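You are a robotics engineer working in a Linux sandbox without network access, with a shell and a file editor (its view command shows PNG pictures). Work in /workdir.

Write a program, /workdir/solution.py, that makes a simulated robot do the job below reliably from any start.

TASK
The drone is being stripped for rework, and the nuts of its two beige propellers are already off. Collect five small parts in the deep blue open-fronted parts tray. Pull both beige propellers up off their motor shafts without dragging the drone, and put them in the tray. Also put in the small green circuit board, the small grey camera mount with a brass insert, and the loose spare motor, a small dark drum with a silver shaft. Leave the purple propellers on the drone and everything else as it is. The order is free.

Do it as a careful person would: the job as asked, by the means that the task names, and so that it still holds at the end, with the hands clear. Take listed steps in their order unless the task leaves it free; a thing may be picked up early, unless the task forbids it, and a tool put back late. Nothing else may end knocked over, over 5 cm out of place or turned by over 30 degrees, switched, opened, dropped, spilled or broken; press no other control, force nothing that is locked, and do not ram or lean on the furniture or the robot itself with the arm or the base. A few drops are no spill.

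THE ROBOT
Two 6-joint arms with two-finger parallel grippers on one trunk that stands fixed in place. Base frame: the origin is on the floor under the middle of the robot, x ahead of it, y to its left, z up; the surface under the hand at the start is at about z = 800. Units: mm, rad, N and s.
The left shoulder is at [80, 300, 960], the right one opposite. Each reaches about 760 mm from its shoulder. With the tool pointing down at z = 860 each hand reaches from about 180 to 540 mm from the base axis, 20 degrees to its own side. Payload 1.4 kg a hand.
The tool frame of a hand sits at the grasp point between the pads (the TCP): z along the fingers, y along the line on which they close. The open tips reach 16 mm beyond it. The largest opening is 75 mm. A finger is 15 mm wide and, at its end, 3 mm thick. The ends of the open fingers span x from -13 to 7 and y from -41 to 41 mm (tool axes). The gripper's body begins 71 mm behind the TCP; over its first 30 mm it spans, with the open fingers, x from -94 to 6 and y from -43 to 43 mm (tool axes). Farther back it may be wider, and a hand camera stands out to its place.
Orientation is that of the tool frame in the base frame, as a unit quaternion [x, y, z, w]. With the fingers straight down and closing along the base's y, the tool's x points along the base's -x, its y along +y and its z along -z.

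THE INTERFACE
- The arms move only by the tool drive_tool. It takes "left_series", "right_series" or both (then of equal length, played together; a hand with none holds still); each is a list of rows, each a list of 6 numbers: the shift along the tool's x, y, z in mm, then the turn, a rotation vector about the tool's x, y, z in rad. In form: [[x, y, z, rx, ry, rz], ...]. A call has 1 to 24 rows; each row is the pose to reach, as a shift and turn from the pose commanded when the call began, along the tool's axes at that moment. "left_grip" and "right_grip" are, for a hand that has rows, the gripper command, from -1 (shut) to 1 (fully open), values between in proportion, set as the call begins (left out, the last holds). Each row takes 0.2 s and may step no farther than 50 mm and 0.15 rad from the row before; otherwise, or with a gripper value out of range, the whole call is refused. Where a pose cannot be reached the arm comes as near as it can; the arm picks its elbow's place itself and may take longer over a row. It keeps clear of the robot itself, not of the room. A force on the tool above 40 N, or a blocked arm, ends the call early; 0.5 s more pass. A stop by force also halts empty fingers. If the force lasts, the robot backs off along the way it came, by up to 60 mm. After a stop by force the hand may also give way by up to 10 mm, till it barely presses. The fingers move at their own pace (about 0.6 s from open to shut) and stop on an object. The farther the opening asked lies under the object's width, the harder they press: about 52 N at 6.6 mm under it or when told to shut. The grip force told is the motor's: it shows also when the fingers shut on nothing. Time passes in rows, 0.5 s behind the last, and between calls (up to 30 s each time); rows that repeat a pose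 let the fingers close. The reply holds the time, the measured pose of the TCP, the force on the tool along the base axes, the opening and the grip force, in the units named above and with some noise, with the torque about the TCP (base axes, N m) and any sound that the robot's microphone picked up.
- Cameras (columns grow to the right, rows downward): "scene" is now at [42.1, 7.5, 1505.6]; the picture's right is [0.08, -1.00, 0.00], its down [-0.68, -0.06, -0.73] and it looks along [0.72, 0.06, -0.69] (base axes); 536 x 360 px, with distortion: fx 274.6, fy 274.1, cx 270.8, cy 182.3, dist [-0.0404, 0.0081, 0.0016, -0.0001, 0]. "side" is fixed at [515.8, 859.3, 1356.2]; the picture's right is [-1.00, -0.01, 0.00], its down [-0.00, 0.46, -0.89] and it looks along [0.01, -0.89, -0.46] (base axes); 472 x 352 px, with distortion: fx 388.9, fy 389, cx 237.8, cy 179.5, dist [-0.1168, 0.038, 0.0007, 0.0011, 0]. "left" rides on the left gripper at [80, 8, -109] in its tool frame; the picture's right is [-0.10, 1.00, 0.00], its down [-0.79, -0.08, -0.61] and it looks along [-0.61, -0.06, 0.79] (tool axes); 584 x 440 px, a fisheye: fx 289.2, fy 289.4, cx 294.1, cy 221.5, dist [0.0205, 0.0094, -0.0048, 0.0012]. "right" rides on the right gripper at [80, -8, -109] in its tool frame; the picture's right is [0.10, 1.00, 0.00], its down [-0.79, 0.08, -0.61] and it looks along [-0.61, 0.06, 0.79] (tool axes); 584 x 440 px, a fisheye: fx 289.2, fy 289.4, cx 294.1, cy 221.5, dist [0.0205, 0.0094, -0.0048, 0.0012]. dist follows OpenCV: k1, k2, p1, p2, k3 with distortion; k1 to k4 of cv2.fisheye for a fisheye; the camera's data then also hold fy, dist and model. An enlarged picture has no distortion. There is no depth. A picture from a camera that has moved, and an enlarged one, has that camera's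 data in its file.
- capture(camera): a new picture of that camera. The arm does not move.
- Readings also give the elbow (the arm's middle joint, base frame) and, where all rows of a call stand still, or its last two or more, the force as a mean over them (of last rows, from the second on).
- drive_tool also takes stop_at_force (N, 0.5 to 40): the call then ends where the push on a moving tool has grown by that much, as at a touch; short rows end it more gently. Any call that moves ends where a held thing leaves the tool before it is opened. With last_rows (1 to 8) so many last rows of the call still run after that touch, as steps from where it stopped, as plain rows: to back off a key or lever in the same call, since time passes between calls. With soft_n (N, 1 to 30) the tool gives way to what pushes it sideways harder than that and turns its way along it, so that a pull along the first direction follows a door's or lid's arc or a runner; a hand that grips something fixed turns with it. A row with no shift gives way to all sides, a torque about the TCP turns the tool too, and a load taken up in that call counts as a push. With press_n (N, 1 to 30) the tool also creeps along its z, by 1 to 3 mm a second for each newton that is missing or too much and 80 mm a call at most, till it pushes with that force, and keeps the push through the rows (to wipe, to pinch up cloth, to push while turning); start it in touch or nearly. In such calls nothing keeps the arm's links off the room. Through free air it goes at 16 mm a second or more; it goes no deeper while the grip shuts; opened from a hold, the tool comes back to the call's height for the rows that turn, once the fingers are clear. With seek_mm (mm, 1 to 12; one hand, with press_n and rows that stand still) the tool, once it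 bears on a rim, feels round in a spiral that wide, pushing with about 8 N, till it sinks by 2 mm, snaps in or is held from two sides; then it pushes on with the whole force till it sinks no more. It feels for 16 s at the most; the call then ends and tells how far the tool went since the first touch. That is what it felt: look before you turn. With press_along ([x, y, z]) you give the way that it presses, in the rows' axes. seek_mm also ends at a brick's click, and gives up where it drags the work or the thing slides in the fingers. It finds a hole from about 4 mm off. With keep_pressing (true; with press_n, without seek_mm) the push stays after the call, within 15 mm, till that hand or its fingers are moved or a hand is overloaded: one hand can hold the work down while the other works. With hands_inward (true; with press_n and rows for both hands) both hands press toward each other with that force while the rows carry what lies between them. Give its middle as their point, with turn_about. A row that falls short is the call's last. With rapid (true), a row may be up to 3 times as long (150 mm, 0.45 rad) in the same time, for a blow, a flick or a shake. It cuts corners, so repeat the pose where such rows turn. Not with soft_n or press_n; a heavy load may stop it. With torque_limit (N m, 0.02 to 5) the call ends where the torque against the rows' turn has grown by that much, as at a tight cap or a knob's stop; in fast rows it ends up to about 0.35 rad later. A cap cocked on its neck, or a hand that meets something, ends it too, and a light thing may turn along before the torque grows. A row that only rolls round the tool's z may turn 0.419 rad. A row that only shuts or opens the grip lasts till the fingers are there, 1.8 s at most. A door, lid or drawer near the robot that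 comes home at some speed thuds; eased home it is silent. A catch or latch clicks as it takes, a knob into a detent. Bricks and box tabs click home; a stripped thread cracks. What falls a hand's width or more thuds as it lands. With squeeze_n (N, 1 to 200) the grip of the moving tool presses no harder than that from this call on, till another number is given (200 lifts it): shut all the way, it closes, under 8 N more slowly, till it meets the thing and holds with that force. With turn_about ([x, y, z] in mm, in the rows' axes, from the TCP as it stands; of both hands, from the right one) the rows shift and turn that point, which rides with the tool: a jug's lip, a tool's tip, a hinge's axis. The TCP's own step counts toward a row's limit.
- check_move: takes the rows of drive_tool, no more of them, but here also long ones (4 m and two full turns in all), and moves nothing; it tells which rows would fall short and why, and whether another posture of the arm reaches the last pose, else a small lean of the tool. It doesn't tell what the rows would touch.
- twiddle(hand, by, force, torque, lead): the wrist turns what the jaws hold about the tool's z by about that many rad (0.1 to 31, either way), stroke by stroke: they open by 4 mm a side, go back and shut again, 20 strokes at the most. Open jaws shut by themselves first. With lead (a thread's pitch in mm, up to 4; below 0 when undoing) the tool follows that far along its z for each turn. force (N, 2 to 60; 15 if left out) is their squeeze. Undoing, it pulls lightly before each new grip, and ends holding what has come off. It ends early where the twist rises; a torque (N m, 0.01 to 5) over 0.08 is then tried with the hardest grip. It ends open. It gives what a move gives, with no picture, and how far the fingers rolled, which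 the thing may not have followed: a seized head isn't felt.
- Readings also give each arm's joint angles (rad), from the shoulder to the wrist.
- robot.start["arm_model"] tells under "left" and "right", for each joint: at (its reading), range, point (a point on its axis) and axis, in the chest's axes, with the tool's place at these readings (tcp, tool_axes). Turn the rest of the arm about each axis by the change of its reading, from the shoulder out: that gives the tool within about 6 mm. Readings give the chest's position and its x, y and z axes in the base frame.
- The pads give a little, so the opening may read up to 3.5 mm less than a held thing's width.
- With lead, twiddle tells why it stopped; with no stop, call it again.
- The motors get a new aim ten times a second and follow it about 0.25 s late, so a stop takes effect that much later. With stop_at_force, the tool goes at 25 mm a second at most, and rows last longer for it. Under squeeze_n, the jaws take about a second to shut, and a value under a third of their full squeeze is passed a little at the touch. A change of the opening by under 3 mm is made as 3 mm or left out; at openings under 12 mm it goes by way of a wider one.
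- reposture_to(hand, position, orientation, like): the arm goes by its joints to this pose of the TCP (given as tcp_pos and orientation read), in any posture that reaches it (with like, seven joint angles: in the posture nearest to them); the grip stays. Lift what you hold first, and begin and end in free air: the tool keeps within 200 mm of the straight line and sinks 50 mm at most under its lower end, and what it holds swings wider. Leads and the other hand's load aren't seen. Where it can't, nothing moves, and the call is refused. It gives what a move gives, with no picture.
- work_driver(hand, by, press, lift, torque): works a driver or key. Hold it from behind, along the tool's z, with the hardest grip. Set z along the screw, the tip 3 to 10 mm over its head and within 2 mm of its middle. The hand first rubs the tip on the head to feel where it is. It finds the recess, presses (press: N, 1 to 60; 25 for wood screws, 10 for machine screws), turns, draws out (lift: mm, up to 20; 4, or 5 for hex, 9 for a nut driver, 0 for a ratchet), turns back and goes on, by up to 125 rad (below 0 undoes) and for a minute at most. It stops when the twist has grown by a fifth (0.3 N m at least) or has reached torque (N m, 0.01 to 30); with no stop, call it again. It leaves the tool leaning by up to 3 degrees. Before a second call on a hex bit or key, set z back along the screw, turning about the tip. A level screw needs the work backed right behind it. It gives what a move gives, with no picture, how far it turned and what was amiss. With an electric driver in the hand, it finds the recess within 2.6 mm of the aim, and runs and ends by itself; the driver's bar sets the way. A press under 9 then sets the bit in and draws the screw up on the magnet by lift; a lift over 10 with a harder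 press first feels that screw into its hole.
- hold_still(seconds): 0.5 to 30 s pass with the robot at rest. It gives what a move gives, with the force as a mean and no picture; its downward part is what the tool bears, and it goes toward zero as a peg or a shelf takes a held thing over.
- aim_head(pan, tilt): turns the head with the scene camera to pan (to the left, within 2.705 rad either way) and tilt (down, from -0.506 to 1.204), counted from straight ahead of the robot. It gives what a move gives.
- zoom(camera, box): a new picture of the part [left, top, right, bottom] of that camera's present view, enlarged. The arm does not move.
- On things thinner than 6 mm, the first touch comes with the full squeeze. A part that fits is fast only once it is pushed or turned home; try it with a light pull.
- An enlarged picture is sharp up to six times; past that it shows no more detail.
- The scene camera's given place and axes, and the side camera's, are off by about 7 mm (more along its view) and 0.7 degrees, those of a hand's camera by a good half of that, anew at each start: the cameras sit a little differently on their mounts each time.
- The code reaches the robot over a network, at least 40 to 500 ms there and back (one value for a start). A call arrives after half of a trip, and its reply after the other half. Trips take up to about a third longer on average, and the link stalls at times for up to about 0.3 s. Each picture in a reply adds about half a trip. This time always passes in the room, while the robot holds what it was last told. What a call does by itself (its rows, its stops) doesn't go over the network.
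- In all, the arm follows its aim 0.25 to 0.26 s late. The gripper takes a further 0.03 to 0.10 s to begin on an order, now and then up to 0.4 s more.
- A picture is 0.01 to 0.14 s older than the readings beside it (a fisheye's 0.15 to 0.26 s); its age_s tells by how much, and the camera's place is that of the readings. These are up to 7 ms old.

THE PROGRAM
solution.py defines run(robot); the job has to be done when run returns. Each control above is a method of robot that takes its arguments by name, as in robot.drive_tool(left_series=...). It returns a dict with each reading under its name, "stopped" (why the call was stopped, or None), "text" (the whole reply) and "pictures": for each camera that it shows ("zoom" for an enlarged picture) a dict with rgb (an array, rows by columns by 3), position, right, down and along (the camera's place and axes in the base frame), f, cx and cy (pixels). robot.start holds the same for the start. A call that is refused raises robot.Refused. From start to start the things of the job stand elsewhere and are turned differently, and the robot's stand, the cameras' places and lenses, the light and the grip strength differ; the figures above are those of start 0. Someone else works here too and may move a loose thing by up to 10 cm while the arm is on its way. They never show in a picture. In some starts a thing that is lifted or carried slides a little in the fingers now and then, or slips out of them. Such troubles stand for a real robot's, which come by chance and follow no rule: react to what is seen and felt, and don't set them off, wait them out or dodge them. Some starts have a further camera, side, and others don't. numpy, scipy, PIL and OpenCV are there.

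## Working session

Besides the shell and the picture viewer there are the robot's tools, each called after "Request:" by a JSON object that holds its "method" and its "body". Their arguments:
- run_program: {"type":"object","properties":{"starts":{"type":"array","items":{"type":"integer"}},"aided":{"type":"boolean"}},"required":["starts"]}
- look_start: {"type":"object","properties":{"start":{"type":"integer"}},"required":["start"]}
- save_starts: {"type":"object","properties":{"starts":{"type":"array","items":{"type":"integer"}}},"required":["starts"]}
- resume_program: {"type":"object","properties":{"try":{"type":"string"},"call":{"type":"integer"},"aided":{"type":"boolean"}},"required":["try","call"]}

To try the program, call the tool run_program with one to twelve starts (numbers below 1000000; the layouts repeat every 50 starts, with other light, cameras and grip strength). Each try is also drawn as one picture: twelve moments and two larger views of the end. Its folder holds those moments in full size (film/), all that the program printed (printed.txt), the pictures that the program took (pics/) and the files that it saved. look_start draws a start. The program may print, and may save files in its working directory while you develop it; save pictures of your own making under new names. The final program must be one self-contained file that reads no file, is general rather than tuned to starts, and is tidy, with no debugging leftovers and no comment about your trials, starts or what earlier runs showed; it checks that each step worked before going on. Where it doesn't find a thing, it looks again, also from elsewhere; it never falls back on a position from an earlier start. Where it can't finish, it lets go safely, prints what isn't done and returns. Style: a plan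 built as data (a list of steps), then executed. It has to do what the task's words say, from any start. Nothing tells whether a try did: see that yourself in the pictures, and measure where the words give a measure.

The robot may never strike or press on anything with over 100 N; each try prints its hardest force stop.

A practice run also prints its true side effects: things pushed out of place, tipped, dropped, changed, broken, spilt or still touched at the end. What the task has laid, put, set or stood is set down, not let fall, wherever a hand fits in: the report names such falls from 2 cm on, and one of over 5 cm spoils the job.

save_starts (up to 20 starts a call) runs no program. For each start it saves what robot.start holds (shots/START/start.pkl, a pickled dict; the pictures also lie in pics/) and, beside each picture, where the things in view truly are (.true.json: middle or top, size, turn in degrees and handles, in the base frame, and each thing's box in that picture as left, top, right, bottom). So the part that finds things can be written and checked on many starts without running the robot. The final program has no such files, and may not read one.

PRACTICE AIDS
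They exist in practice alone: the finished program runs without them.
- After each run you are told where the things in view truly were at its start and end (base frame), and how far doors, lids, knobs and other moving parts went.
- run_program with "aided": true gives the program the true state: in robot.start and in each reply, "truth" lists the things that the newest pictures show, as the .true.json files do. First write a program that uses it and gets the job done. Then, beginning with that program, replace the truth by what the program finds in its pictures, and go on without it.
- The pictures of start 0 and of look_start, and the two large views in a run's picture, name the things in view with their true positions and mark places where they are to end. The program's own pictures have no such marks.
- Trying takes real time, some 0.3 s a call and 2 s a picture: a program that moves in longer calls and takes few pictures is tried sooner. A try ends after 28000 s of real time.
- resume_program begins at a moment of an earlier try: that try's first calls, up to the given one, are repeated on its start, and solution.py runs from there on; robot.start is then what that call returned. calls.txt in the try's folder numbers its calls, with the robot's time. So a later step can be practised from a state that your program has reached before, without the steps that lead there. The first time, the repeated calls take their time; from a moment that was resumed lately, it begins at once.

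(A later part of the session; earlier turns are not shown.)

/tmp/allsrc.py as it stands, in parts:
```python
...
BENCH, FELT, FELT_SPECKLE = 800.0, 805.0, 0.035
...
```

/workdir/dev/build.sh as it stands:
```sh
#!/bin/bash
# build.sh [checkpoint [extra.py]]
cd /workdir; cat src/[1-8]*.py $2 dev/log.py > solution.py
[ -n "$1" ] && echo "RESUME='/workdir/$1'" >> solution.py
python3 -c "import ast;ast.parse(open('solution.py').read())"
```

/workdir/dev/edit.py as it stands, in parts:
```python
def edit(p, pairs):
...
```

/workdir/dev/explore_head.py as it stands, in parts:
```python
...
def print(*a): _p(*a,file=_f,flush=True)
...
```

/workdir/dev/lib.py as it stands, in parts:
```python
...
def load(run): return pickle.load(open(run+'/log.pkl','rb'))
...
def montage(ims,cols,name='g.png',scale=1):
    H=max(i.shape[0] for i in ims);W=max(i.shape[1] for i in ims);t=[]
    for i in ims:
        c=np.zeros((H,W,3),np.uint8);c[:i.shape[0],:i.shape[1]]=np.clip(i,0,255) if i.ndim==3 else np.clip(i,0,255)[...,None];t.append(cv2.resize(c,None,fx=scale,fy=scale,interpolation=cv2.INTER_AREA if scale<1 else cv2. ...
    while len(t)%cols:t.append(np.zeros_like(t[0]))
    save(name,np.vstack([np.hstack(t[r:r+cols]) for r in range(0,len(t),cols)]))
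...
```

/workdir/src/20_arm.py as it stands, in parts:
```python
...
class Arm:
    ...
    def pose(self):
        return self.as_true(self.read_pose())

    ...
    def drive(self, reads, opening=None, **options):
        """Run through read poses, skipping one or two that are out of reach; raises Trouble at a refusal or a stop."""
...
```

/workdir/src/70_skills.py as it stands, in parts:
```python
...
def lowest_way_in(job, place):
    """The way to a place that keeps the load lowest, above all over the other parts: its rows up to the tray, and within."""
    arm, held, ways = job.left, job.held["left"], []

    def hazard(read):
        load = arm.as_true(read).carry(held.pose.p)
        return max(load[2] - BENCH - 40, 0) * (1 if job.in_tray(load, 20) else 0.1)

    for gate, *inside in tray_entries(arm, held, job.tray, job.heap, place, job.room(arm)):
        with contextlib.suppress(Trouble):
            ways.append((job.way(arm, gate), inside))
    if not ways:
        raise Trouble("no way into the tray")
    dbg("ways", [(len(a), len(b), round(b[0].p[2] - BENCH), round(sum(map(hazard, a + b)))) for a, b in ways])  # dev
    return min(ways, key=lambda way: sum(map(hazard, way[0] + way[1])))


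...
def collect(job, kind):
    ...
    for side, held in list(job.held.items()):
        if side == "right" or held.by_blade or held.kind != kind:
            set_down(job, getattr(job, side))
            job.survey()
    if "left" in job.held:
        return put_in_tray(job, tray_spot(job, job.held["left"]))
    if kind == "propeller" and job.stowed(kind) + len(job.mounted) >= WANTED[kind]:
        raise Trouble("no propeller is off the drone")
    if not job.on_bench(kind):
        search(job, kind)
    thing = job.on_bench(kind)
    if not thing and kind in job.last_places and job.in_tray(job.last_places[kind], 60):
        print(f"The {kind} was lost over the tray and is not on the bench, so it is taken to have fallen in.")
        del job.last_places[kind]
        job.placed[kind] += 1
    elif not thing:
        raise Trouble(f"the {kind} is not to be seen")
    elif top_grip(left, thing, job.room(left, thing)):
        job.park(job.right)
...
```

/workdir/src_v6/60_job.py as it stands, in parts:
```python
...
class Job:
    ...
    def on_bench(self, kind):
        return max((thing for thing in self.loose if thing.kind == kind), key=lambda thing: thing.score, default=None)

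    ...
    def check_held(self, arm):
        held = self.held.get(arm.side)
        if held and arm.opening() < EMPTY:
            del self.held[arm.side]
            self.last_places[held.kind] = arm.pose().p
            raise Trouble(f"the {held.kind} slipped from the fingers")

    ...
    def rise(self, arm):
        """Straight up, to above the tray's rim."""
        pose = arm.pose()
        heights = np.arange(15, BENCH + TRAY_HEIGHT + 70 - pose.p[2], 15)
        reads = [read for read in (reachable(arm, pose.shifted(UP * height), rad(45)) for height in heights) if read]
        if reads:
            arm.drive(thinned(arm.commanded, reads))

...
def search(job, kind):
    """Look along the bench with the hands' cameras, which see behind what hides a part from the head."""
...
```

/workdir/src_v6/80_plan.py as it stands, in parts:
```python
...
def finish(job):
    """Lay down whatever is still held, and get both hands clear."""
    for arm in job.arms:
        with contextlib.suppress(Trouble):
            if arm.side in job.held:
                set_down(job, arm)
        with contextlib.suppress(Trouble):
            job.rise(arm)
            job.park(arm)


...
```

Request:
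{"method": "run_program", "body": {"starts": [152,153,157,160,164,173], "aided": true}}

```text
start 152: the program ran to its end; ended at 306 s after 164 calls; force stops 0; side effects: board was dropped, not set down; circuit board was let fall 12 cm into its place; picture: runs/034_start152/film.png
truly, at the start (base frame, mm): propeller middle [666.0, 68.0, 842.0], turned -90.0 degrees; parts bin middle [402.0, 288.0, 862.0], turned -180.0 degrees; propeller middle [646.0, -124.0, 842.0], turned -90.0 degrees; spare motor middle [427.0, 141.0, 802.0], turned -48.0 degrees; circuit board middle [497.0, 70.0, 801.0], turned 24.0 degrees; printed camera mount middle [367.0, 83.0, 807.0], turned 110.0 degrees; spare motor's bell middle [427.0, 141.0, 811.0], turned to -0.0 degrees (shut 0.0, open 360.0); brass insert middle [367.0, 83.0, 817.0], slid to 0.0 (shut 0.0, open 5.0); circuit board middle [600.0, 390.0, 806.0], turned -82.0 degrees; solder reel middle [695.0, 270.0, 843.0], turned to -0.0 degrees (shut 0.0, open 360.0); solder dispenser middle [686.0, 270.0, 829.0], turned -90.0 degrees; front left motor middle [648.0, -111.0, 831.0], turned to 0.0 degrees (shut 0.0, open 360.0); battery pack middle [610.0, 550.0, 824.0], turned -90.0 degrees; front right motor middle [653.0, 70.0, 831.0], turned to 0.0 degrees (shut 0.0, open 360.0); battery checker middle [750.0, 390.0, 817.0], turned -86.0 degrees; black wire of the red pack middle [613.0, 625.0, 817.0]
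truly, at the end (base frame, mm): propeller middle [666.0, 68.0, 842.0], turned -90.0 degrees; parts bin middle [402.0, 288.0, 862.0], turned -180.0 degrees; propeller middle [646.0, -124.0, 842.0], turned -90.0 degrees; spare motor middle [401.0, 366.0, 806.0], turned -23.0 degrees; circuit board middle [408.0, 757.0, 801.0], turned -125.0 degrees; printed camera mount middle [400.0, 326.0, 814.0], turned -90.0 degrees
truly, parts that move: spare motor's bell turns from 0 (shut) to 360 (open) degrees: -0 at the start, -0 to 0.3 on the way, 0.3 at the end; brass insert slides from 0 (shut) to 5 (open) mm: 0 at the start, 0 to 0 on the way, 0 at the end; solder reel turns from 0 (shut) to 360 (open) degrees: -0 at the start, -0 to -0 on the way, -0 at the end; front left motor turns from 0 (shut) to 360 (open) degrees: 0 at the start, 0 to 0 on the way, 0 at the end; front right motor turns from 0 (shut) to 360 (open) degrees: 0 at the start, 0 to 0 on the way, 0 at the end; rear left motor turns from 0 (shut) to 360 (open) degrees: 0 at the start, 0 to 0 on the way, 0 at the end; front battery strap turns from -12 (shut) to 35 (open) degrees: -0 at the start, -0 to -0 on the way, -0 at the end; rear battery strap turns from -12 (shut) to 35 (open) degrees: 0 at the start, 0 to 0 on the way, 0 at the end
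put the camera mount in the tray: the mount is not where it was
put the circuit board in the tray: the right hand has no way to the board
put the circuit board in the tray: the right hand has no way to the board
put the circuit board in the tray: the right hand has no way to the board
put the circuit board in the tray: the right hand has no way to the board
put the circuit board in the tray: the right hand has no way to the board
[('put the spare motor in the tray', True), ('put the camera mount in the tray', True), ('put the circuit board in the tray', False)]

start 153: the program ran to its end; ended at 268 s after 121 calls; force stops 0; side effects: none; picture: runs/034_start153/film.png
truly, at the start (base frame, mm): propeller middle [766.0, 118.0, 842.0], turned -90.0 degrees; parts bin middle [490.0, 420.0, 862.0], turned -7.0 degrees; propeller middle [746.0, -74.0, 842.0], turned -90.0 degrees; spare motor middle [476.0, 215.0, 802.0], turned 97.0 degrees; circuit board middle [409.0, 241.0, 801.0], turned 114.0 degrees; printed camera mount middle [495.0, 89.0, 807.0], turned -139.0 degrees; spare motor's bell middle [476.0, 215.0, 811.0], turned to -0.0 degrees (shut 0.0, open 360.0); brass insert middle [495.0, 89.0, 817.0], slid to 0.0 (shut 0.0, open 5.0); circuit board middle [700.0, 440.0, 806.0], turned -82.0 degrees; front left motor middle [748.0, -61.0, 831.0], turned to 0.0 degrees (shut 0.0, open 360.0)
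truly, at the end (base frame, mm): propeller middle [766.0, 118.0, 842.0], turned -90.0 degrees; parts bin middle [490.0, 420.0, 862.0], turned -8.0 degrees; propeller middle [746.0, -74.0, 842.0], turned -90.0 degrees; spare motor middle [485.0, 363.0, 806.0], turned 57.0 degrees; circuit board middle [499.0, 476.0, 805.0], turned -8.0 degrees; printed camera mount middle [492.0, 403.0, 811.0], turned -98.0 degrees
truly, parts that move: spare motor's bell turns from 0 (shut) to 360 (open) degrees: -0 at the start, -0 to 1.1 on the way, 1.1 at the end; brass insert slides from 0 (shut) to 5 (open) mm: 0 at the start, 0 to 0 on the way, 0 at the end; front left motor turns from 0 (shut) to 360 (open) degrees: 0 at the start, 0 to 0 on the way, 0 at the end; front right motor turns from 0 (shut) to 360 (open) degrees: 0 at the start, 0 to 0 on the way, 0 at the end; solder reel turns from 0 (shut) to 360 (open) degrees: -0 at the start, -0 to -0 on the way, -0 at the end; front battery strap turns from -12 (shut) to 35 (open) degrees: -0 at the start, -0 to -0 on the way, -0 at the end; rear right motor turns from 0 (shut) to 360 (open) degrees: 0 at the start, 0 to 0 on the way, 0 at the end; rear battery strap turns from -12 (shut) to 35 (open) degrees: 0 at the start, 0 to 0 on the way, 0 at the end
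[('put the spare motor in the tray', True), ('put the camera mount in the tray', True), ('put the circuit board in the tray', True)]

start 157: the program ran to its end; ended at 227 s after 120 calls; force stops 0; side effects: none; picture: runs/034_start157/film.png
truly, at the start (base frame, mm): propeller middle [716.0, 68.0, 842.0], turned -90.0 degrees; parts bin middle [448.0, 274.0, 862.0], turned -74.0 degrees; propeller middle [696.0, -124.0, 842.0], turned -90.0 degrees; spare motor middle [567.0, 111.0, 802.0], turned 158.0 degrees; circuit board middle [395.0, 142.0, 801.0], turned -97.0 degrees; printed camera mount middle [535.0, -63.0, 807.0], turned -69.0 degrees; spare motor's bell middle [567.0, 111.0, 811.0], turned to -0.0 degrees (shut 0.0, open 360.0); front left motor middle [698.0, -111.0, 831.0], turned to 0.0 degrees (shut 0.0, open 360.0); circuit board middle [650.0, 390.0, 806.0], turned -82.0 degrees; battery pack middle [660.0, 550.0, 824.0], turned -90.0 degrees; solder reel middle [745.0, 270.0, 843.0], turned to -0.0 degrees (shut 0.0, open 360.0); solder dispenser middle [736.0, 270.0, 829.0], turned -90.0 degrees
truly, at the end (base frame, mm): propeller middle [716.0, 68.0, 842.0], turned -90.0 degrees; parts bin middle [448.0, 274.0, 862.0], turned -74.0 degrees; propeller middle [696.0, -124.0, 842.0], turned -90.0 degrees; spare motor middle [383.0, 246.0, 818.0], turned 26.0 degrees; circuit board middle [406.0, 268.0, 805.0], turned -92.0 degrees; printed camera mount middle [452.0, 259.0, 815.0], turned 18.0 degrees
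truly, parts that move: spare motor's bell turns from 0 (shut) to 360 (open) degrees: -0 at the start, -0.1 to 1.9 on the way, 1.9 at the end; front left motor turns from 0 (shut) to 360 (open) degrees: 0 at the start, 0 to 0 on the way, 0 at the end; solder reel turns from 0 (shut) to 360 (open) degrees: -0 at the start, -0 to -0 on the way, -0 at the end; front right motor turns from 0 (shut) to 360 (open) degrees: 0 at the start, 0 to 0 on the way, 0 at the end; front battery strap turns from -12 (shut) to 35 (open) degrees: -0 at the start, -0 to -0 on the way, -0 at the end; rear right motor turns from 0 (shut) to 360 (open) degrees: 0 at the start, 0 to 0 on the way, 0 at the end; rear battery strap turns from -12 (shut) to 35 (open) degrees: 0 at the start, 0 to 0 on the way, 0 at the end; brass insert slides from 0 (shut) to 5 (open) mm: -0 at the start, -0 to -0 on the way, 0 at the end
[('put the spare motor in the tray', True), ('put the camera mount in the tray', True), ('put the circuit board in the tray', True)]

start 160: the program ran to its end; ended at 278 s after 141 calls; force stops 0; side effects: none; picture: runs/034_start160/film.png
truly, at the start (base frame, mm): propeller middle [716.0, 18.0, 842.0], turned -90.0 degrees; parts bin middle [425.0, 260.0, 862.0], turned 7.0 degrees; propeller middle [696.0, -174.0, 842.0], turned -90.0 degrees; spare motor middle [452.0, 57.0, 802.0], turned 157.0 degrees; circuit board middle [498.0, 104.0, 801.0], turned 131.0 degrees; printed camera mount middle [544.0, -74.0, 807.0], turned 84.0 degrees; spare motor's bell middle [452.0, 57.0, 811.0], turned to -0.0 degrees (shut 0.0, open 360.0); circuit board middle [650.0, 340.0, 806.0], turned -82.0 degrees; battery pack middle [660.0, 500.0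, 824.0], turned -90.0 degrees; front left motor middle [698.0, -161.0, 831.0], turned to 0.0 degrees (shut 0.0, open 360.0); solder reel middle [745.0, 220.0, 843.0], turned to -0.0 degrees (shut 0.0, open 360.0); solder dispenser middle [736.0, 220.0, 829.0], turned -90.0 degrees; black wire of the red pack middle [663.0, 575.0, 817.0]; red wire of the red pack middle [672.0, 575.0, 817.0]; battery checker middle [800.0, 340.0, 817.0], turned -86.0 degrees; battery pack middle [740.0, 530.0, 824.0], turned -90.0 degrees
truly, at the end (base frame, mm): propeller middle [716.0, 18.0, 842.0], turned -90.0 degrees; parts bin middle [425.0, 260.0, 862.0], turned 7.0 degrees; propeller middle [696.0, -174.0, 842.0], turned -90.0 degrees; spare motor middle [439.0, 185.0, 806.0], turned 58.0 degrees; circuit board middle [421.0, 324.0, 805.0], turned 7.0 degrees; printed camera mount middle [453.0, 224.0, 815.0], turned 172.0 degrees
truly, parts that move: spare motor's bell turns from 0 (shut) to 360 (open) degrees: -0 at the start, -0 to 3.3 on the way, 3.3 at the end; front left motor turns from 0 (shut) to 360 (open) degrees: 0 at the start, 0 to 0 on the way, 0 at the end; solder reel turns from 0 (shut) to 360 (open) degrees: -0 at the start, -0 to -0 on the way, -0 at the end; front right motor turns from 0 (shut) to 360 (open) degrees: 0 at the start, 0 to 0 on the way, 0 at the end; front battery strap turns from -12 (shut) to 35 (open) degrees: -0 at the start, -0 to -0 on the way, -0 at the end; rear battery strap turns from -12 (shut) to 35 (open) degrees: 0 at the start, 0 to 0 on the way, 0 at the end; rear right motor turns from 0 (shut) to 360 (open) degrees: 0 at the start, 0 to 0 on the way, 0 at the end; brass insert slides from 0 (shut) to 5 (open) mm: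 0 at the start, 0 to 0 on the way, 0 at the end
put the camera mount in the tray: the fingers missed the mount
[('put the spare motor in the tray', True), ('put the camera mount in the tray', True), ('put the circuit board in the tray', True)]

start 164: the program ran to its end; ended at 309 s after 168 calls; force stops 0; side effects: spare motor was dropped, not set down; printed mount was dropped, not set down; spare motor was let fall 9 cm into its place; printed camera mount was let fall 8 cm into its place; picture: runs/034_start164/film.png
truly, at the start (base frame, mm): propeller middle [716.0, 18.0, 842.0], turned -90.0 degrees; parts bin middle [448.0, 329.0, 862.0], turned 13.0 degrees; propeller middle [696.0, -174.0, 842.0], turned -90.0 degrees; spare motor middle [490.0, 68.0, 802.0], turned 23.0 degrees; circuit board middle [492.0, -37.0, 801.0], turned -90.0 degrees; printed camera mount middle [496.0, 135.0, 807.0], turned 12.0 degrees; brass insert middle [496.0, 135.0, 817.0], slid to 0.0 (shut 0.0, open 5.0); spare motor's bell middle [490.0, 68.0, 811.0], turned to -0.0 degrees (shut 0.0, open 360.0); front left motor middle [698.0, -161.0, 831.0], turned to 0.0 degrees (shut 0.0, open 360.0); circuit board middle [650.0, 340.0, 806.0], turned -82.0 degrees; racing drone middle [768.0, -72.0, 853.0], turned 117.0 degrees; battery pack middle [660.0, 500.0, 824.0], turned -90.0 degrees; solder reel middle [745.0, 220.0, 843.0], turned to -0.0 degrees (shut 0.0, open 360.0); front right motor middle [703.0, 20.0, 831.0], turned to 0.0 degrees (shut 0.0, open 360.0)
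truly, at the end (base frame, mm): propeller middle [716.0, 18.0, 842.0], turned -90.0 degrees; parts bin middle [448.0, 329.0, 862.0], turned 13.0 degrees; propeller middle [696.0, -174.0, 842.0], turned -90.0 degrees; circuit board middle [454.0, 318.0, 805.0], turned 15.0 degrees; printed camera mount middle [500.0, 120.0, 811.0], turned 142.0 degrees
truly, parts that move: brass insert slides from 0 (shut) to 5 (open) mm: 0 at the start, 0 to 0 on the way, 0 at the end; spare motor's bell turns from 0 (shut) to 360 (open) degrees: -0 at the start, -0.1 to 4.5 on the way, 4.5 at the end; front left motor turns from 0 (shut) to 360 (open) degrees: 0 at the start, 0 to 0 on the way, 0 at the end; solder reel turns from 0 (shut) to 360 (open) degrees: -0 at the start, -0 to -0 on the way, -0 at the end; front right motor turns from 0 (shut) to 360 (open) degrees: 0 at the start, 0 to 0 on the way, 0 at the end; front battery strap turns from -12 (shut) to 35 (open) degrees: -0 at the start, -0 to -0 on the way, -0 at the end; rear battery strap turns from -12 (shut) to 35 (open) degrees: 0 at the start, 0 to 0 on the way, 0 at the end; rear right motor turns from 0 (shut) to 360 (open) degrees: 0 at the start, 0 to 0 on the way, 0 at the end
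put the spare motor in the tray: the right hand has no way to the motor
put the spare motor in the tray: the right hand has no way to the motor
put the spare motor in the tray: the right hand has no way to the motor
put the spare motor in the tray: the right hand has no way to the motor
put the spare motor in the tray: the right hand has no way to the motor
put the camera mount in the tray: stopped in row 3 (left hand): the held thing left the tool; the commanded pose is now the measured one
The mount was lost over the tray and is not on the bench, so it is taken to have fallen in.
[('put the spare motor in the tray', False), ('put the camera mount in the tray', True), ('put the circuit board in the tray', True)]

start 173: the program ran to its end; ended at 383 s after 189 calls; force stops 0; side effects: board was dropped, not set down; circuit board was let fall 10 cm into its place; picture: runs/034_start173/film.png
truly, at the start (base frame, mm): propeller middle [716.0, -32.0, 842.0], turned -90.0 degrees; parts bin middle [512.0, 266.0, 862.0], turned 9.0 degrees; propeller middle [696.0, -224.0, 842.0], turned -90.0 degrees; spare motor middle [492.0, 66.0, 802.0], turned -148.0 degrees; circuit board middle [544.0, 78.0, 801.0], turned 5.0 degrees; printed camera mount middle [528.0, -104.0, 807.0], turned -99.0 degrees; spare motor's bell middle [492.0, 66.0, 811.0], turned to -0.0 degrees (shut 0.0, open 360.0); front left motor middle [698.0, -211.0, 831.0], turned to 0.0 degrees (shut 0.0, open 360.0); circuit board middle [650.0, 290.0, 806.0], turned -82.0 degrees; battery pack middle [660.0, 450.0, 824.0], turned -90.0 degrees; front right motor middle [703.0, -30.0, 831.0], turned to 0.0 degrees (shut 0.0, open 360.0); racing drone middle [768.0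, -122.0, 853.0], turned 117.0 degrees; front battery strap middle [791.0, -123.0, 865.0], turned to -0.0 degrees (shut -12.0, open 35.0); propeller middle [827.0, -205.0, 842.0], turned -90.0 degrees; rear left motor middle [834.0, -214.0, 831.0], turned to 0.0 degrees (shut 0.0, open 360.0)
truly, at the end (base frame, mm): propeller middle [716.0, -32.0, 842.0], turned -90.0 degrees; parts bin middle [512.0, 266.0, 862.0], turned 9.0 degrees; propeller middle [696.0, -224.0, 842.0], turned -90.0 degrees; spare motor middle [529.0, 185.0, 806.0], turned -79.0 degrees; circuit board middle [621.0, 540.0, 806.0], turned -164.0 degrees; printed camera mount middle [522.0, 241.0, 814.0], turned -78.0 degrees
truly, parts that move: spare motor's bell turns from 0 (shut) to 360 (open) degrees: -0 at the start, -0.6 to 0.2 on the way, -0.6 at the end; front left motor turns from 0 (shut) to 360 (open) degrees: 0 at the start, 0 to 0 on the way, 0 at the end; front right motor turns from 0 (shut) to 360 (open) degrees: 0 at the start, 0 to 0 on the way, 0 at the end; front battery strap turns from -12 (shut) to 35 (open) degrees: -0 at the start, -0 to -0 on the way, -0 at the end; rear left motor turns from 0 (shut) to 360 (open) degrees: 0 at the start, 0 to 0 on the way, 0 at the end; solder reel turns from 0 (shut) to 360 (open) degrees: -0 at the start, -0 to -0 on the way, -0 at the end; rear right motor turns from 0 (shut) to 360 (open) degrees: 0 at the start, 0 to 0 on the way, 0 at the end; brass insert slides from 0 (shut) to 5 (open) mm: -0 at the start, -0 to 0.1 on the way, 0.1 at the end
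put the camera mount in the tray: the mount is not where it was
put the camera mount in the tray: the fingers missed the mount
put the circuit board in the tray: the right hand has no way to the board
put the circuit board in the tray: the right hand has no way to the board
put the circuit board in the tray: the right hand has no way to the board
put the circuit board in the tray: the right hand has no way to the board
put the circuit board in the tray: the right hand has no way to the board
[('put the spare motor in the tray', True), ('put the camera mount in the tray', True), ('put the circuit board in the tray', False)]
```

```bash
cd /workdir && for s in 152 153 157 160 164 173; do echo == $s; grep -E "DROPPED|TRUE|TOPPLED|EXC|TROUBLE|\] (shut|placed|out|grip) " runs/034_start$s/out.txt | cut -c1-150 | uniq | head -40; done
```

```text
== 152
[18] grip motor left lean 7 28.0 58.0 15
[27] shut 26.9 [-1.7  0.4  1.7] T[425, 141, 802, -48, 0]
[30] DROPPED motor 85 [430. 560. 800.] T[386, 548, 802, 66, 0]
[30] grip mount left lean 14 32.0 62.0 23
[39] shut 31.1 [0.5 0.9 0.4] T[367, 83, 807, 110, 0]
[41] DROPPED mount 85 [370.  10. 800.] T[362, 50, 812, -58, 180]
[41] grip board left lean 14 36.0 66.0 24
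[49] shut 34.9 [-0.6 -0.7  0.9] T[497, 70, 802, 24, 0]
[52] DROPPED board 85 [360. 680. 800.] T[408, 757, 801, -125, 180]
[64] TRUE spare motor [386.0, 548.0, 802.0] 66.0 0
[64] TRUE circuit board [408.0, 757.0, 801.0] -125.0 180
[64] TRUE printed camera mount [362.0, 50.0, 812.0] -58.0 180
[64] TOPPLED [('mount', False), ('motor', False), ('board', True)]
[64] grip motor left lean 0 28.0 58.0 32
[72] shut 26.7 [-0.2 -1.4  1.2] T[386, 545, 802, 67, 0]
[77] placed [-1.   0.4 -3.7  0.1  0.   0.1] 26.7 T[401, 365, 807, -23, 0]
[79] out T[401, 366, 806, -23, 0]
[80] grip mount left lean 0 32.0 62.0 32
[82] TROUBLE the mount is not where it was
[93] grip mount left lean 0 32.0 62.0 32
[101] shut 25.2 [-0.9  0.9  1.4] T[366, 53, 810, -58, 135]
[106] placed [ 0.2 -0.1 -2.9 -0.1 -0.2 -0.1] 25.2 T[399, 326, 815, -90, 135]
[108] out T[400, 326, 814, -90, 135]
[110] TROUBLE the right hand has no way to the board
[119] TROUBLE the right hand has no way to the board
[128] TROUBLE the right hand has no way to the board
[137] TROUBLE the right hand has no way to the board
[146] TROUBLE the right hand has no way to the board
== 153
[18] grip motor left lean 0 28.0 58.0 32
[26] shut 26.6 [-0.7  0.5  0.5] T[476, 216, 802, 97, 0]
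[28] DROPPED motor 85 [530. 180. 800.] T[539, 61, 802, -55, 0]
[28] grip mount left lean 7 32.0 62.0 28
[36] shut 31.0 [0.1 0.6 0.7] T[494, 89, 807, -139, 0]
[38] DROPPED mount 85 [480.  20. 800.] T[507, -10, 807, 144, 0]
[38] grip board left lean 14 36.0 66.0 24
[46] shut 34.9 [-0.1  0.8  0.2] T[410, 241, 802, 114, 0]
[48] DROPPED board 85 [450. 200. 800.] T[427, 201, 801, -19, 180]
[60] TRUE circuit board [427.0, 201.0, 801.0] -19.0 180
[60] TRUE printed camera mount [507.0, -10.0, 807.0] 144.0 0
[60] TOPPLED [('mount', False), ('motor', False), ('board', False)]
[60] grip motor left lean 21 28.0 58.0 25
[68] shut 26.2 [ 0.4  0.5 -0.2] T[539, 62, 802, -55, 0]
[73] placed [-0.5  1.  -2.1  0.3  0.1  0.2] 26.2 T[486, 364, 806, 57, 3]
[75] out T[485, 363, 806, 57, 0]
[76] grip mount left lean 21 32.0 62.0 22
[84] shut 31.0 [-1.1 -0.2  0.9] T[508, -9, 807, 144, 0]
[89] placed [-0.3 -0.1 -2.4 -0.1  0.   0. ] 31.0 T[492, 403, 812, -98, 2]
[91] out T[492, 403, 811, -98, 0]
[92] grip board left lean 0 36.0 66.0 31
[101] shut 34.9 [0.3 2.2 1.6] T[429, 201, 801, -19, 180]
[106] placed [-0.5 -0.2 -2.5 -0.3  0.1 -0.2] 34.9 T[499, 476, 808, -8, 168]
[108] out T[499, 476, 805, -8, 180]
== 157
[18] grip motor left lean 21 28.0 58.0 24
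[26] shut 26.7 [-1.1  0.6 -0.2] T[567, 112, 802, 158, 0]
[29] DROPPED motor 85 [450. 510. 800.] T[494, 510, 814, -95, 90]
[29] grip mount left lean 42 32.0 62.0 17
[38] shut 30.9 [-2.2  1.1  0.4] T[535, -63, 807, -69, 0]
[40] DROPPED mount 85 [390.   0. 800.] T[393, -35, 811, 69, 144]
[40] grip board left lean 14 36.0 66.0 17
[48] shut 34.8 [-1.7  2.   0.3] T[397, 142, 801, -98, 0]
[50] DROPPED board 30 [460. 100. 800.] T[464, 93, 801, -72, 0]
[62] TRUE circuit board [464.0, 93.0, 801.0] -72.0 0
[62] TRUE printed camera mount [393.0, -35.0, 811.0] 69.0 144
[62] TOPPLED [('board', False), ('motor', True), ('mount', True)]
[62] grip motor left lean 0 35.0 75.0 33
[70] shut 33.0 [-1.9 -0.8  0.8] T[500, 510, 813, -124, 82]
[75] placed [ 0.2 -0.4 -1.4  0.1 -0.  -0. ] 33.0 T[391, 244, 817, 159, 82]
[77] out T[383, 246, 818, 26, 90]
[78] grip mount left lean 0 35.0 75.0 33
[86] shut 15.3 [ 3.1 -1.  -4. ] T[400, -33, 815, 46, 102]
[91] placed [-0.7  0.4 -0.2 -0.  -0.4 -0.1] 15.0 T[448, 271, 827, 31, 97]
[93] out T[453, 270, 814, 20, 135]
[94] grip board left lean 0 36.0 66.0 31
[102] shut 34.8 [-1.8 -0.2  0.8] T[464, 93, 802, -72, 0]
[107] placed [ 0.5  0.4 -1.2  0.1 -0.  -0.2] 34.8 T[433, 268, 835, -75, 0]
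[109] out T[406, 268, 805, -92, 0]
== 160
[18] grip motor left lean 0 28.0 58.0 32
[26] shut 26.8 [-0.5  0.8  1.3] T[454, 57, 802, 157, 0]
[27] EXC Trouble('stopped in row 8 (left hand): the held thing left the tool; the commanded pose is now the measured one')
[27] grip mount left lean 42 44.0 74.0 15
[35] shut 43.5 [-2.  -0.9  0.7] T[544, -74, 807, 84, 0]
[38] DROPPED mount 85 [440. 590. 800.] T[592, 659, 811, 87, 144]
[38] grip board left lean 0 36.0 66.0 25
[47] shut 35.0 [-2.2  1.6 -1.1] T[498, 104, 802, 130, 0]
[49] DROPPED board 85 [410. -20. 800.] T[443, -37, 801, 145, 0]
[61] TRUE spare motor [603.0, -3.0, 805.0] 141.0 14
[61] TRUE circuit board [443.0, -37.0, 801.0] 145.0 0
[61] TRUE printed camera mount [592.0, 659.0, 811.0] 87.0 144
[61] TOPPLED [('motor', False), ('board', False), ('mount', True)]
[61] grip motor left lean 42 28.0 58.0 4
[69] shut 26.5 [-2.3 -0.5  0.4] T[604, -3, 805, 141, 14]
[74] placed [ 0.5  1.  -2.5  0.4 -0.2 -0. ] 26.5 T[439, 183, 808, 58, 7]
[76] out T[439, 185, 806, 58, 0]
[77] grip mount left lean 42 35.0 75.0 11
[85] shut 4.0 [-18.1  -2.3  -6. ] T[589, 660, 822, -109, 90]
[86] TROUBLE the fingers missed the mount
[97] grip mount left lean 42 35.0 67.0 14
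[105] shut 18.2 [-5.9  1.  -0.6] T[587, 663, 822, -81, 90]
[110] placed [-0.5  0.2 -3.8 -0.1  0.1  0.2] 18.2 T[454, 233, 832, 127, 103]
[112] out T[453, 224, 815, 172, 145]
[113] grip board left lean 0 36.0 66.0 28
[121] shut 35.0 [ 0.  -5.6 -1.6] T[448, -41, 803, 144, 1]
[127] placed [-0.1 -0.4 -1.7  0.  -0.2 -0. ] 35.0 T[421, 324, 809, 7, 12]
[129] out T[421, 324, 805, 7, 0]
== 164
[18] grip motor left lean 0 28.0 58.0 32
[27] shut 26.6 [-2.2  1.7 -0.2] T[492, 67, 802, 23, 0]
[30] DROPPED motor 85 [470. 590. 800.] T[497, 538, 802, -134, 0]
[30] grip mount left lean 7 32.0 62.0 29
[39] shut 31.0 [-0.1  0.2  0.1] T[496, 137, 807, 12, 0]
[41] DROPPED mount 85 [500. 110. 800.] T[492, 120, 810, 153, 135]
[41] grip board left lean 28 36.0 66.0 20
[49] shut 34.9 [-0.7  0.4 -0.9] T[492, -36, 802, -91, 0]
[51] DROPPED board 85 [440.  10. 800.] T[527, -70, 801, -123, 180]
[63] TRUE circuit board [527.0, -70.0, 801.0] -123.0 180
[63] TRUE printed camera mount [492.0, 120.0, 810.0] 153.0 135
[63] TOPPLED [('board', False), ('motor', True), ('mount', True)]
[63] TROUBLE the right hand has no way to the motor
[72] TROUBLE the right hand has no way to the motor
[81] TROUBLE the right hand has no way to the motor
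[90] TROUBLE the right hand has no way to the motor
[99] TROUBLE the right hand has no way to the motor
[108] grip mount left lean 0 35.0 75.0 31
[116] shut 46.4 [-1.1  0.6 -0.7] T[491, 120, 810, 153, 134]
[117] TROUBLE stopped in row 3 (left hand): the held thing left the tool; the commanded pose is now the measured one
[140] grip board left lean 35 36.0 66.0 18
[149] shut 34.9 [-1.3 -2.   1.1] T[526, -72, 802, -122, 179]
[155] placed [ 0.5  0.6 -3.2  0.1  0.1 -0. ] 34.9 T[454, 319, 809, 15, 169]
[157] out T[454, 318, 805, 15, 180]
== 173
[18] grip motor left lean 14 28.0 58.0 26
[26] shut 26.6 [-0.9  0.4  0.6] T[492, 67, 802, -148, 0]
[29] DROPPED motor 85 [440. 580. 800.] T[497, 633, 802, 24, 0]
[30] grip mount right lean 21 32.0 62.0 24
[38] shut 30.8 [-0.7 -3.5 -0.1] T[531, -105, 807, -99, 0]
[40] DROPPED mount 85 [410.  20. 800.] T[487, 104, 812, 47, 180]
[41] grip board left lean 28 36.0 54.0 17
[49] shut 35.0 [-1.4  2.3  1.6] T[544, 81, 802, 5, 0]
[52] DROPPED board 85 [470. 470. 800.] T[621, 540, 806, -164, 180]
[64] TRUE spare motor [497.0, 633.0, 802.0] 24.0 0
[64] TRUE circuit board [621.0, 540.0, 806.0] -164.0 180
[64] TRUE printed camera mount [487.0, 104.0, 812.0] 47.0 180
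[64] TOPPLED [('mount', False), ('motor', False), ('board', False)]
[64] grip motor left lean 28 28.0 58.0 23
[72] shut 26.6 [ 0.6 -1.1  1.4] T[497, 632, 802, 24, 0]
[77] placed [ 1.5  0.1 -1.9 -0.  -0.2  0.1] 26.4 T[530, 183, 807, -79, 8]
[79] out T[529, 185, 806, -79, 0]
[80] grip mount left lean 14 32.0 50.0 9
[82] TROUBLE the mount is not where it was
[94] grip mount left lean 14 32.0 50.0 9
[103] shut 22.9 [-0.1  2.8  1.9] T[490, 98, 811, 51, 127]
[104] TROUBLE the fingers missed the mount
[116] grip mount left lean 0 35.0 75.0 20
[125] shut 25.1 [-1.8  0.9  1.6] T[488, 98, 811, 61, 134]
[131] placed [-0.4 -0.  -3.3 -0.  -0.2  0.1] 25.1 T[522, 241, 815, -78, 134]
[133] out T[522, 241, 814, -78, 135]
[135] TROUBLE the right hand has no way to the board
[144] TROUBLE the right hand has no way to the board
[153] TROUBLE the right hand has no way to the board
[162] TROUBLE the right hand has no way to the board
[171] TROUBLE the right hand has no way to the board
```

View /workdir/runs/034_start164/film.png

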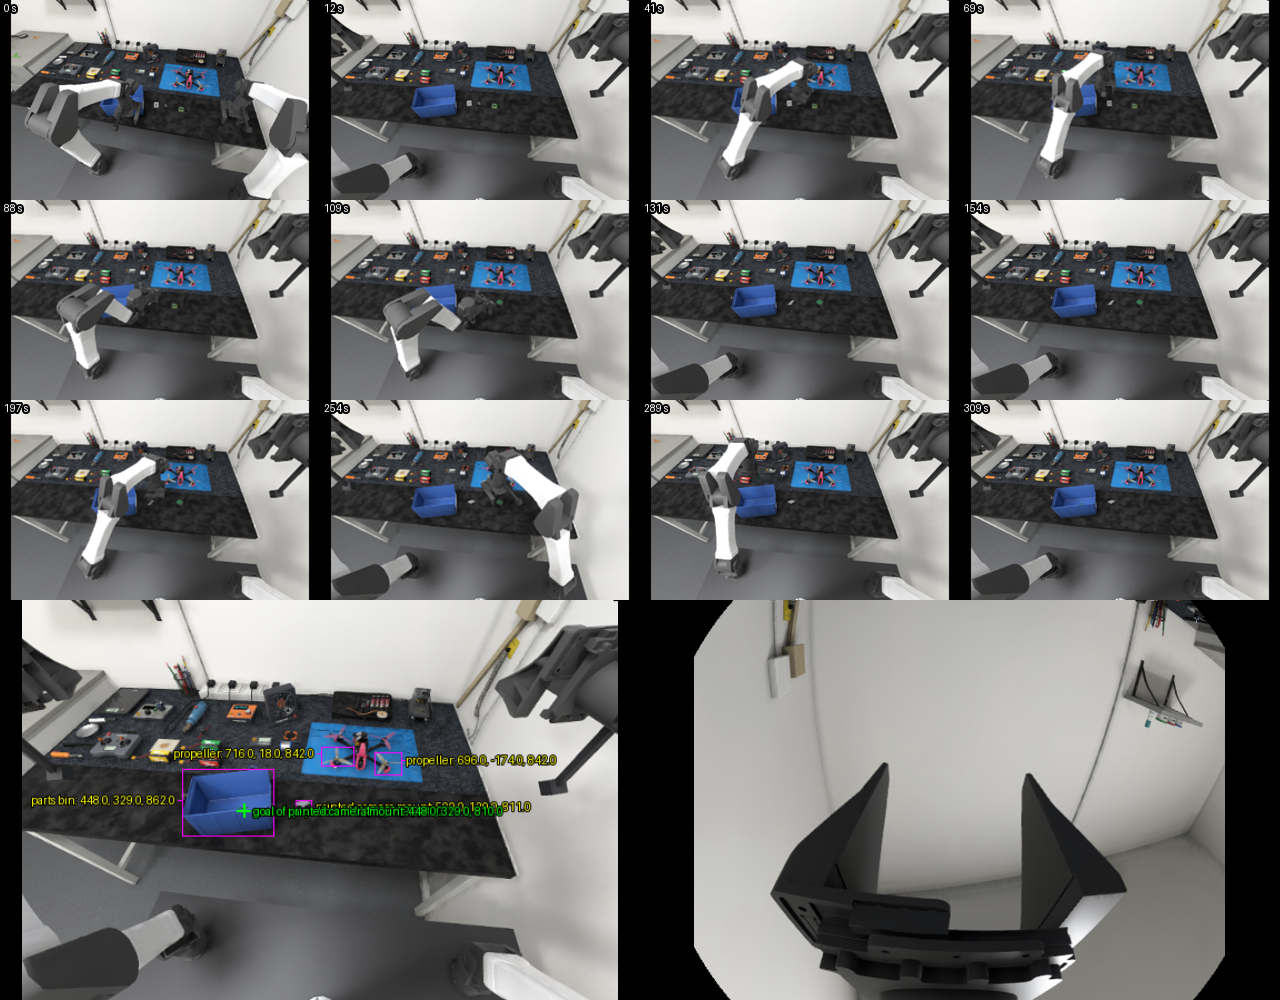

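```bash
cd /workdir && grep -E "survey|TROUBLE|seen|STOPPED" runs/034_start164/out.txt | sed 's/array//g;s/  */ /g;s/(.propeller.*//' | cut -c1-220 | tail -32
```

```text
[18] survey [438.8 340.1 800. ] 285.0 0.96 ('mount', ([491.5, 147.4, 800. ]), 13, 1.9) ('motor', ([483.5, 80. , 800. ]), 0, 1.76) ('board', ([490. , -24.4, 800. ]), 180, 0.49) 
[21] seen motor (([2.5, 1. , 0. ]), 0, 1.3)
[23] seen motor (([0., 0., 0.]), 0, 1.37)
[33] seen mount (([-0.8, -1.5, 0. ]), 1, 1.9)
[35] seen mount (([0.2, 1.2, 0. ]), 0, 1.86)
[43] seen board (([ 0. , -0.4, 0. ]), 0, 0.58)
[45] seen board (([0., 0., 0.]), 0, 0.59)
[62] survey [439.7 339.1 800. ] 285.0 0.96 ('board', ([526.7, -56.9, 800. ]), 149, 0.47) ('motor', ([638.3, 673.2, 805. ]), 0, 0.0) ('mount', ([486.5, 131.3, 800. ]), 0, 0.0) 
[63] TROUBLE the right hand has no way to the motor
[72] survey [439.3 339.6 800. ] 285.0 0.96 ('board', ([526.7, -56.8, 800. ]), 148, 0.44) ('motor', ([638. , 673.1, 805. ]), 0, 0.0) ('mount', ([486.5, 131.3, 800. ]), 0, 0.0) 
[72] TROUBLE the right hand has no way to the motor
[81] survey [439.2 339.3 800. ] 285.0 0.96 ('board', ([526.8, -57. , 800. ]), 148, 0.45) ('motor', ([638.3, 673.3, 805. ]), 0, 0.0) ('mount', ([486.5, 131.3, 800. ]), 0, 0.0) 
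[81] TROUBLE the right hand has no way to the motor
[90] survey [438.8 339.3 800. ] 285.0 0.96 ('board', ([526.7, -57. , 800. ]), 149, 0.45) ('motor', ([638.3, 673.1, 805. ]), 0, 0.0) ('mount', ([486.4, 131.2, 800. ]), 0, 0.0) 
[90] TROUBLE the right hand has no way to the motor
[99] survey [438.9 339.6 800. ] 285.0 0.96 ('board', ([526.6, -56.8, 800. ]), 149, 0.46) ('motor', ([638.1, 672.9, 805. ]), 0, 0.0) ('mount', ([486.5, 131.2, 800. ]), 0, 0.0) 
[99] TROUBLE the right hand has no way to the motor
[108] survey [439.1 339.6 800. ] 285.0 0.96 ('board', ([526.7, -56.9, 800. ]), 148, 0.46) ('motor', ([638. , 673.1, 805. ]), 0, 0.0) ('mount', ([486.5, 131.2, 800. ]), 0, 0.0) 
[117] STOPPED stopped in row 3 (left hand): the held thing left the tool; the commanded pose is now the measured one
[117] TROUBLE stopped in row 3 (left hand): the held thing left the tool; the commanded pose is now the measured one
[128] survey [438.8 339.2 800. ] 285.0 0.96 ('board', ([526.7, -56.8, 800. ]), 149, 0.46) ('motor', ([638.6, 673.3, 805. ]), 0, 0.0) 
[143] seen board (([-0. , -0.9, 0. ]), 0, 0.55)
[145] seen board (([ 0.6, -0.6, 0. ]), 0, 0.54)
[168] survey [439.1 339.6 800. ] 285.0 0.96 ('motor', ([638.5, 673.2, 805. ]), 0, 0.0) 
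```

```bash
cd /workdir && awk -F'[][]' '$2>=113 && $2<=140' runs/034_start164/out.txt | sed 's/array//g;s/  */ /g;s/(.propeller.*//' | cut -c1-200; cat > /tmp/v.py <<'EOF'
exec(open('/workdir/dev/lib.py').read())
import pickle
st,log=load('runs/034_start164')
for n,(nm,kw,o) in enumerate(log,1):
    if 115<=n<=121: print(n,nm,o.get('left_gripper_width'),o.get('left_tcp_pos'))
EOF
python3 /tmp/v.py; ls runs/034_start164 | head -30; cat dev/t64.py
```

```text
[113] glide left 5 False [-0.6 -1.8 -1. ] [ 3.1 -1.8 -0.3 2.2 -2.1 2.4] [ -2.8 6.6 -12.6 9.8 -2.5 -1.3]
[114] glide left 6 True [-0.2 -0.5 6.5] [ 0.6 4.2 18.4 -24.4 -1.4 1.3] [ -1.8 6. -12.7 10.4 -3.1 -0.5]
[114] lean [-0.5 -0.3 0.5]
[115] down [-1.8 -0.5 0.3] T[492, 120, 810, 153, 135]
[116] shut 46.4 [-1.1 0.6 -0.7] T[491, 120, 810, 153, 134]
[116] ways [(35, 6, 106, 431), (35, 7, 162, 2002), (35, 10, 163, 4330), (35, 7, 163, 1634)]
[116] tray [72. 0. 20.] tilt 0.0 rows 35 6 t 208.0
[117] STOPPED stopped in row 3 (left hand): the held thing left the tool; the commanded pose is now the measured one
[117] TEXT stopped in row 3 (left hand): the held thing left the tool; the commanded pose is now the measured one
[117] TROUBLE stopped in row 3 (left hand): the held thing left the tool; the commanded pose is now the measured one
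[128] survey [438.8 339.2 800. ] 285.0 0.96 ('board', ([526.7, -56.8, 800. ]), 149, 0.46) ('motor', ([638.6, 673.3, 805. ]), 0, 0.0) 
[128] STEP put the camera mount in the tray 217.7
[130] fix left [ 1.2 0.2 -0.4 0.1 -0.2 0.2] 268
[132] fix left [ 0.5 -0.9 -0.2 -0.2 0.1 -0.2] 292
[134] fix left [-0.8 -1.3 -0.2 -0.3 0.3 -0.2] 436
[137] fix right [-1.2 15.2 1.2 0.4 -1.3 2.9] 246
[139] fix right [ 2.4 0.2 0.6 0.3 -0.4 0.1] 336
[139] STEP put the circuit board in the tray 257.6
[140] grip board left lean 35 36.0 66.0 18
115 drive_tool 74.9 [493.8, 122.3, 814.9]
116 drive_tool 46.4 [495.0, 123.0, 815.9]
117 drive_tool 5.0 [495.1, 124.2, 853.1]
118 drive_tool 0.0 [495.1, 123.4, 979.8]
119 drive_tool 0.0 [366.7, 452.9, 1296.1]
120 capture None None
121 zoom None None
calls.txt
ck_108.pkl
ck_128.pkl
ck_139.pkl
ck_63.pkl
ck_72.pkl
ck_81.pkl
ck_90.pkl
ck_99.pkl
film
film.png
log.pkl
out.txt
pics
printed.txt
solution.py
exec(open('/workdir/dev/lib.py').read())
def mk(d):
    v=View.__new__(View);v.__dict__=dict(d);v.pose=Pose(*d['pose']);return v
D={k:([mk(d) for d in vs],tr) for k,(vs,tr) in pickle.load(open('/workdir/dev/drops.pkl','rb')).items()}
if __name__=='__main__':
    ims=[]
    for k,(vs,tr) in D.items():
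        for kind,p,yaw,tilt,n in tr:
            if (tilt>5 or p[2]>803 and kind=='board') and p[2]>700:
                g=level_grid(*around(p,60),BENCH,0.5)
                im=vs[1].sample(vs[1].rgb,g)[0][::-1,::-1].astype(np.uint8).copy()
                cv2.putText(im,f'{k} {kind} {tilt:.0f}',(2,12),0,.45,(255,255,0));ims.append(im)
    montage(ims,5)
    montage([D[k][0][1].rgb for k in('100','113')],1,'h.png',0.6)
```

```bash
cd /workdir && cat > /tmp/e.py <<'EOF'
exec(open('/workdir/dev/edit.py').read())
edit('src/60_job.py',[
("            self.last_places[held.kind] = arm.pose().p\n","            self.last_places[held.kind] = np.r_[arm.pose().p[:2], BENCH]\n"),
("""        with contextlib.suppress(Trouble):
            job.check_held(arm)
        job.rise(arm)
""","""        if arm.side in job.held:
            with contextlib.suppress(Trouble):
                arm.drive([arm.commanded] * 5)  # fingers that have lost their load take a moment to shut
                job.check_held(arm)
        job.rise(arm)
"""),
])
edit('src/70_skills.py',[
("""    if not job.on_bench(kind):
        search(job, kind)
""","""    if not job.on_bench(kind) or job.on_bench(kind).toppled:
        search(job, kind)
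"""),
])
EOF
python3 /tmp/e.py && cat > /tmp/v.py <<'EOF'
exec(open('/workdir/dev/lib.py').read())
st,log=load('runs/034_start164')
ims=[]
for n,(nm,kw,o) in enumerate(log,1):
    if nm=='capture' and kw['camera']=='scene' and n in (8,9,17,54,120): ims.append(o['pictures']['scene']['rgb']);print(n)
montage(ims,2)
EOF
python3 /tmp/v.py; grep -n "def montage" -A8 dev/lib.py
```

```text
8
9
54
120
17:def montage(ims,cols,name='g.png',scale=1):
18-    H=max(i.shape[0] for i in ims);W=max(i.shape[1] for i in ims);t=[]
19-    for i in ims:
20-        c=np.zeros((H,W,3),np.uint8);c[:i.shape[0],:i.shape[1]]=np.clip(i,0,255) if i.ndim==3 else np.clip(i,0,255)[...,None];t.append(cv2.resize(c,None,fx=scale,fy=scale,interpolation=cv2.INTER_AREA if scale<1 else cv2.INTER_CUBIC))
21-    while len(t)%cols:t.append(np.zeros_like(t[0]))
22-    save(name,np.vstack([np.hstack(t[r:r+cols]) for r in range(0,len(t),cols)]))
23-def scatter(x,y,title='',c=None,W=330,H=260,yr=None,xr=None):
24-    im=np.full((H,W,3),255,np.uint8);x=np.asarray(x,float);y=np.asarray(y,float)
25-    xr=xr or (x.min(),x.max());yr=yr or tuple(np.percentile(y,[.5,99.5]))
```

```bash
cd /workdir && grep -n "def save" -A3 dev/lib.py; ls view | head -30
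```

```text
7:def save(name,rgb): cv2.imwrite('/workdir/view/'+name,np.clip(rgb,0,255).astype(np.uint8)[...,::-1])
8-def truths(i):
9-    th={}
10-    for f in glob.glob(f'/workdir/shots/{i}/pics/000_*.true.json'):
g.png
h.png
m.png
ref.png
```

View /workdir/view/g.png

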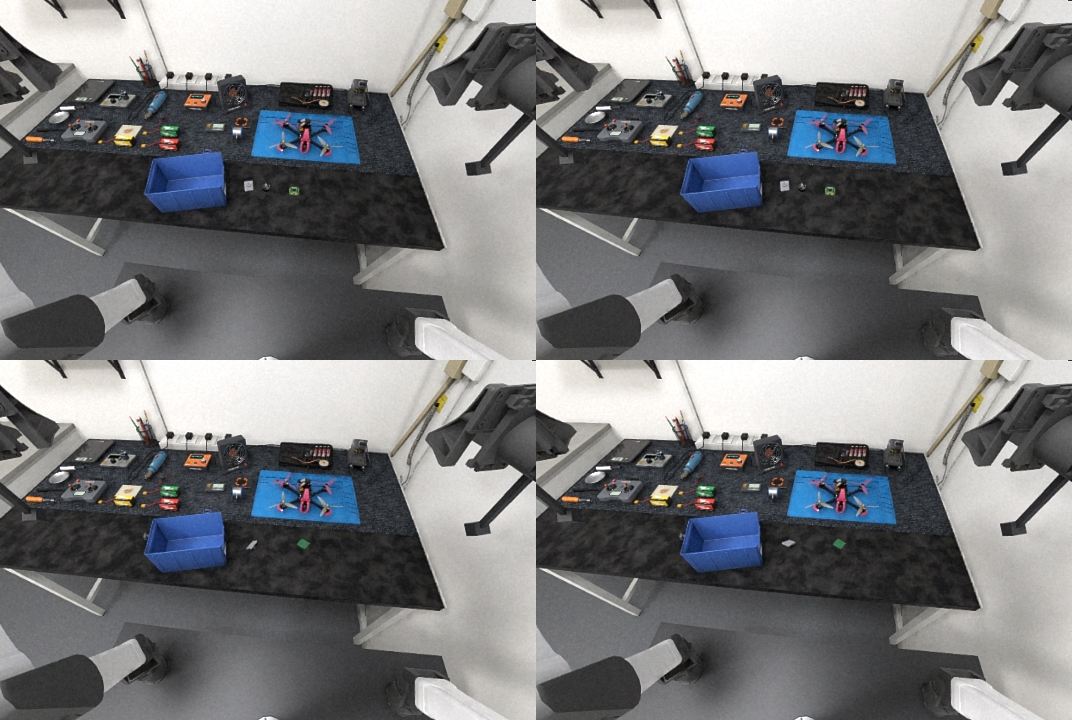

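```bash
cd /workdir && dev/build.sh
```

```text
(no output)
```

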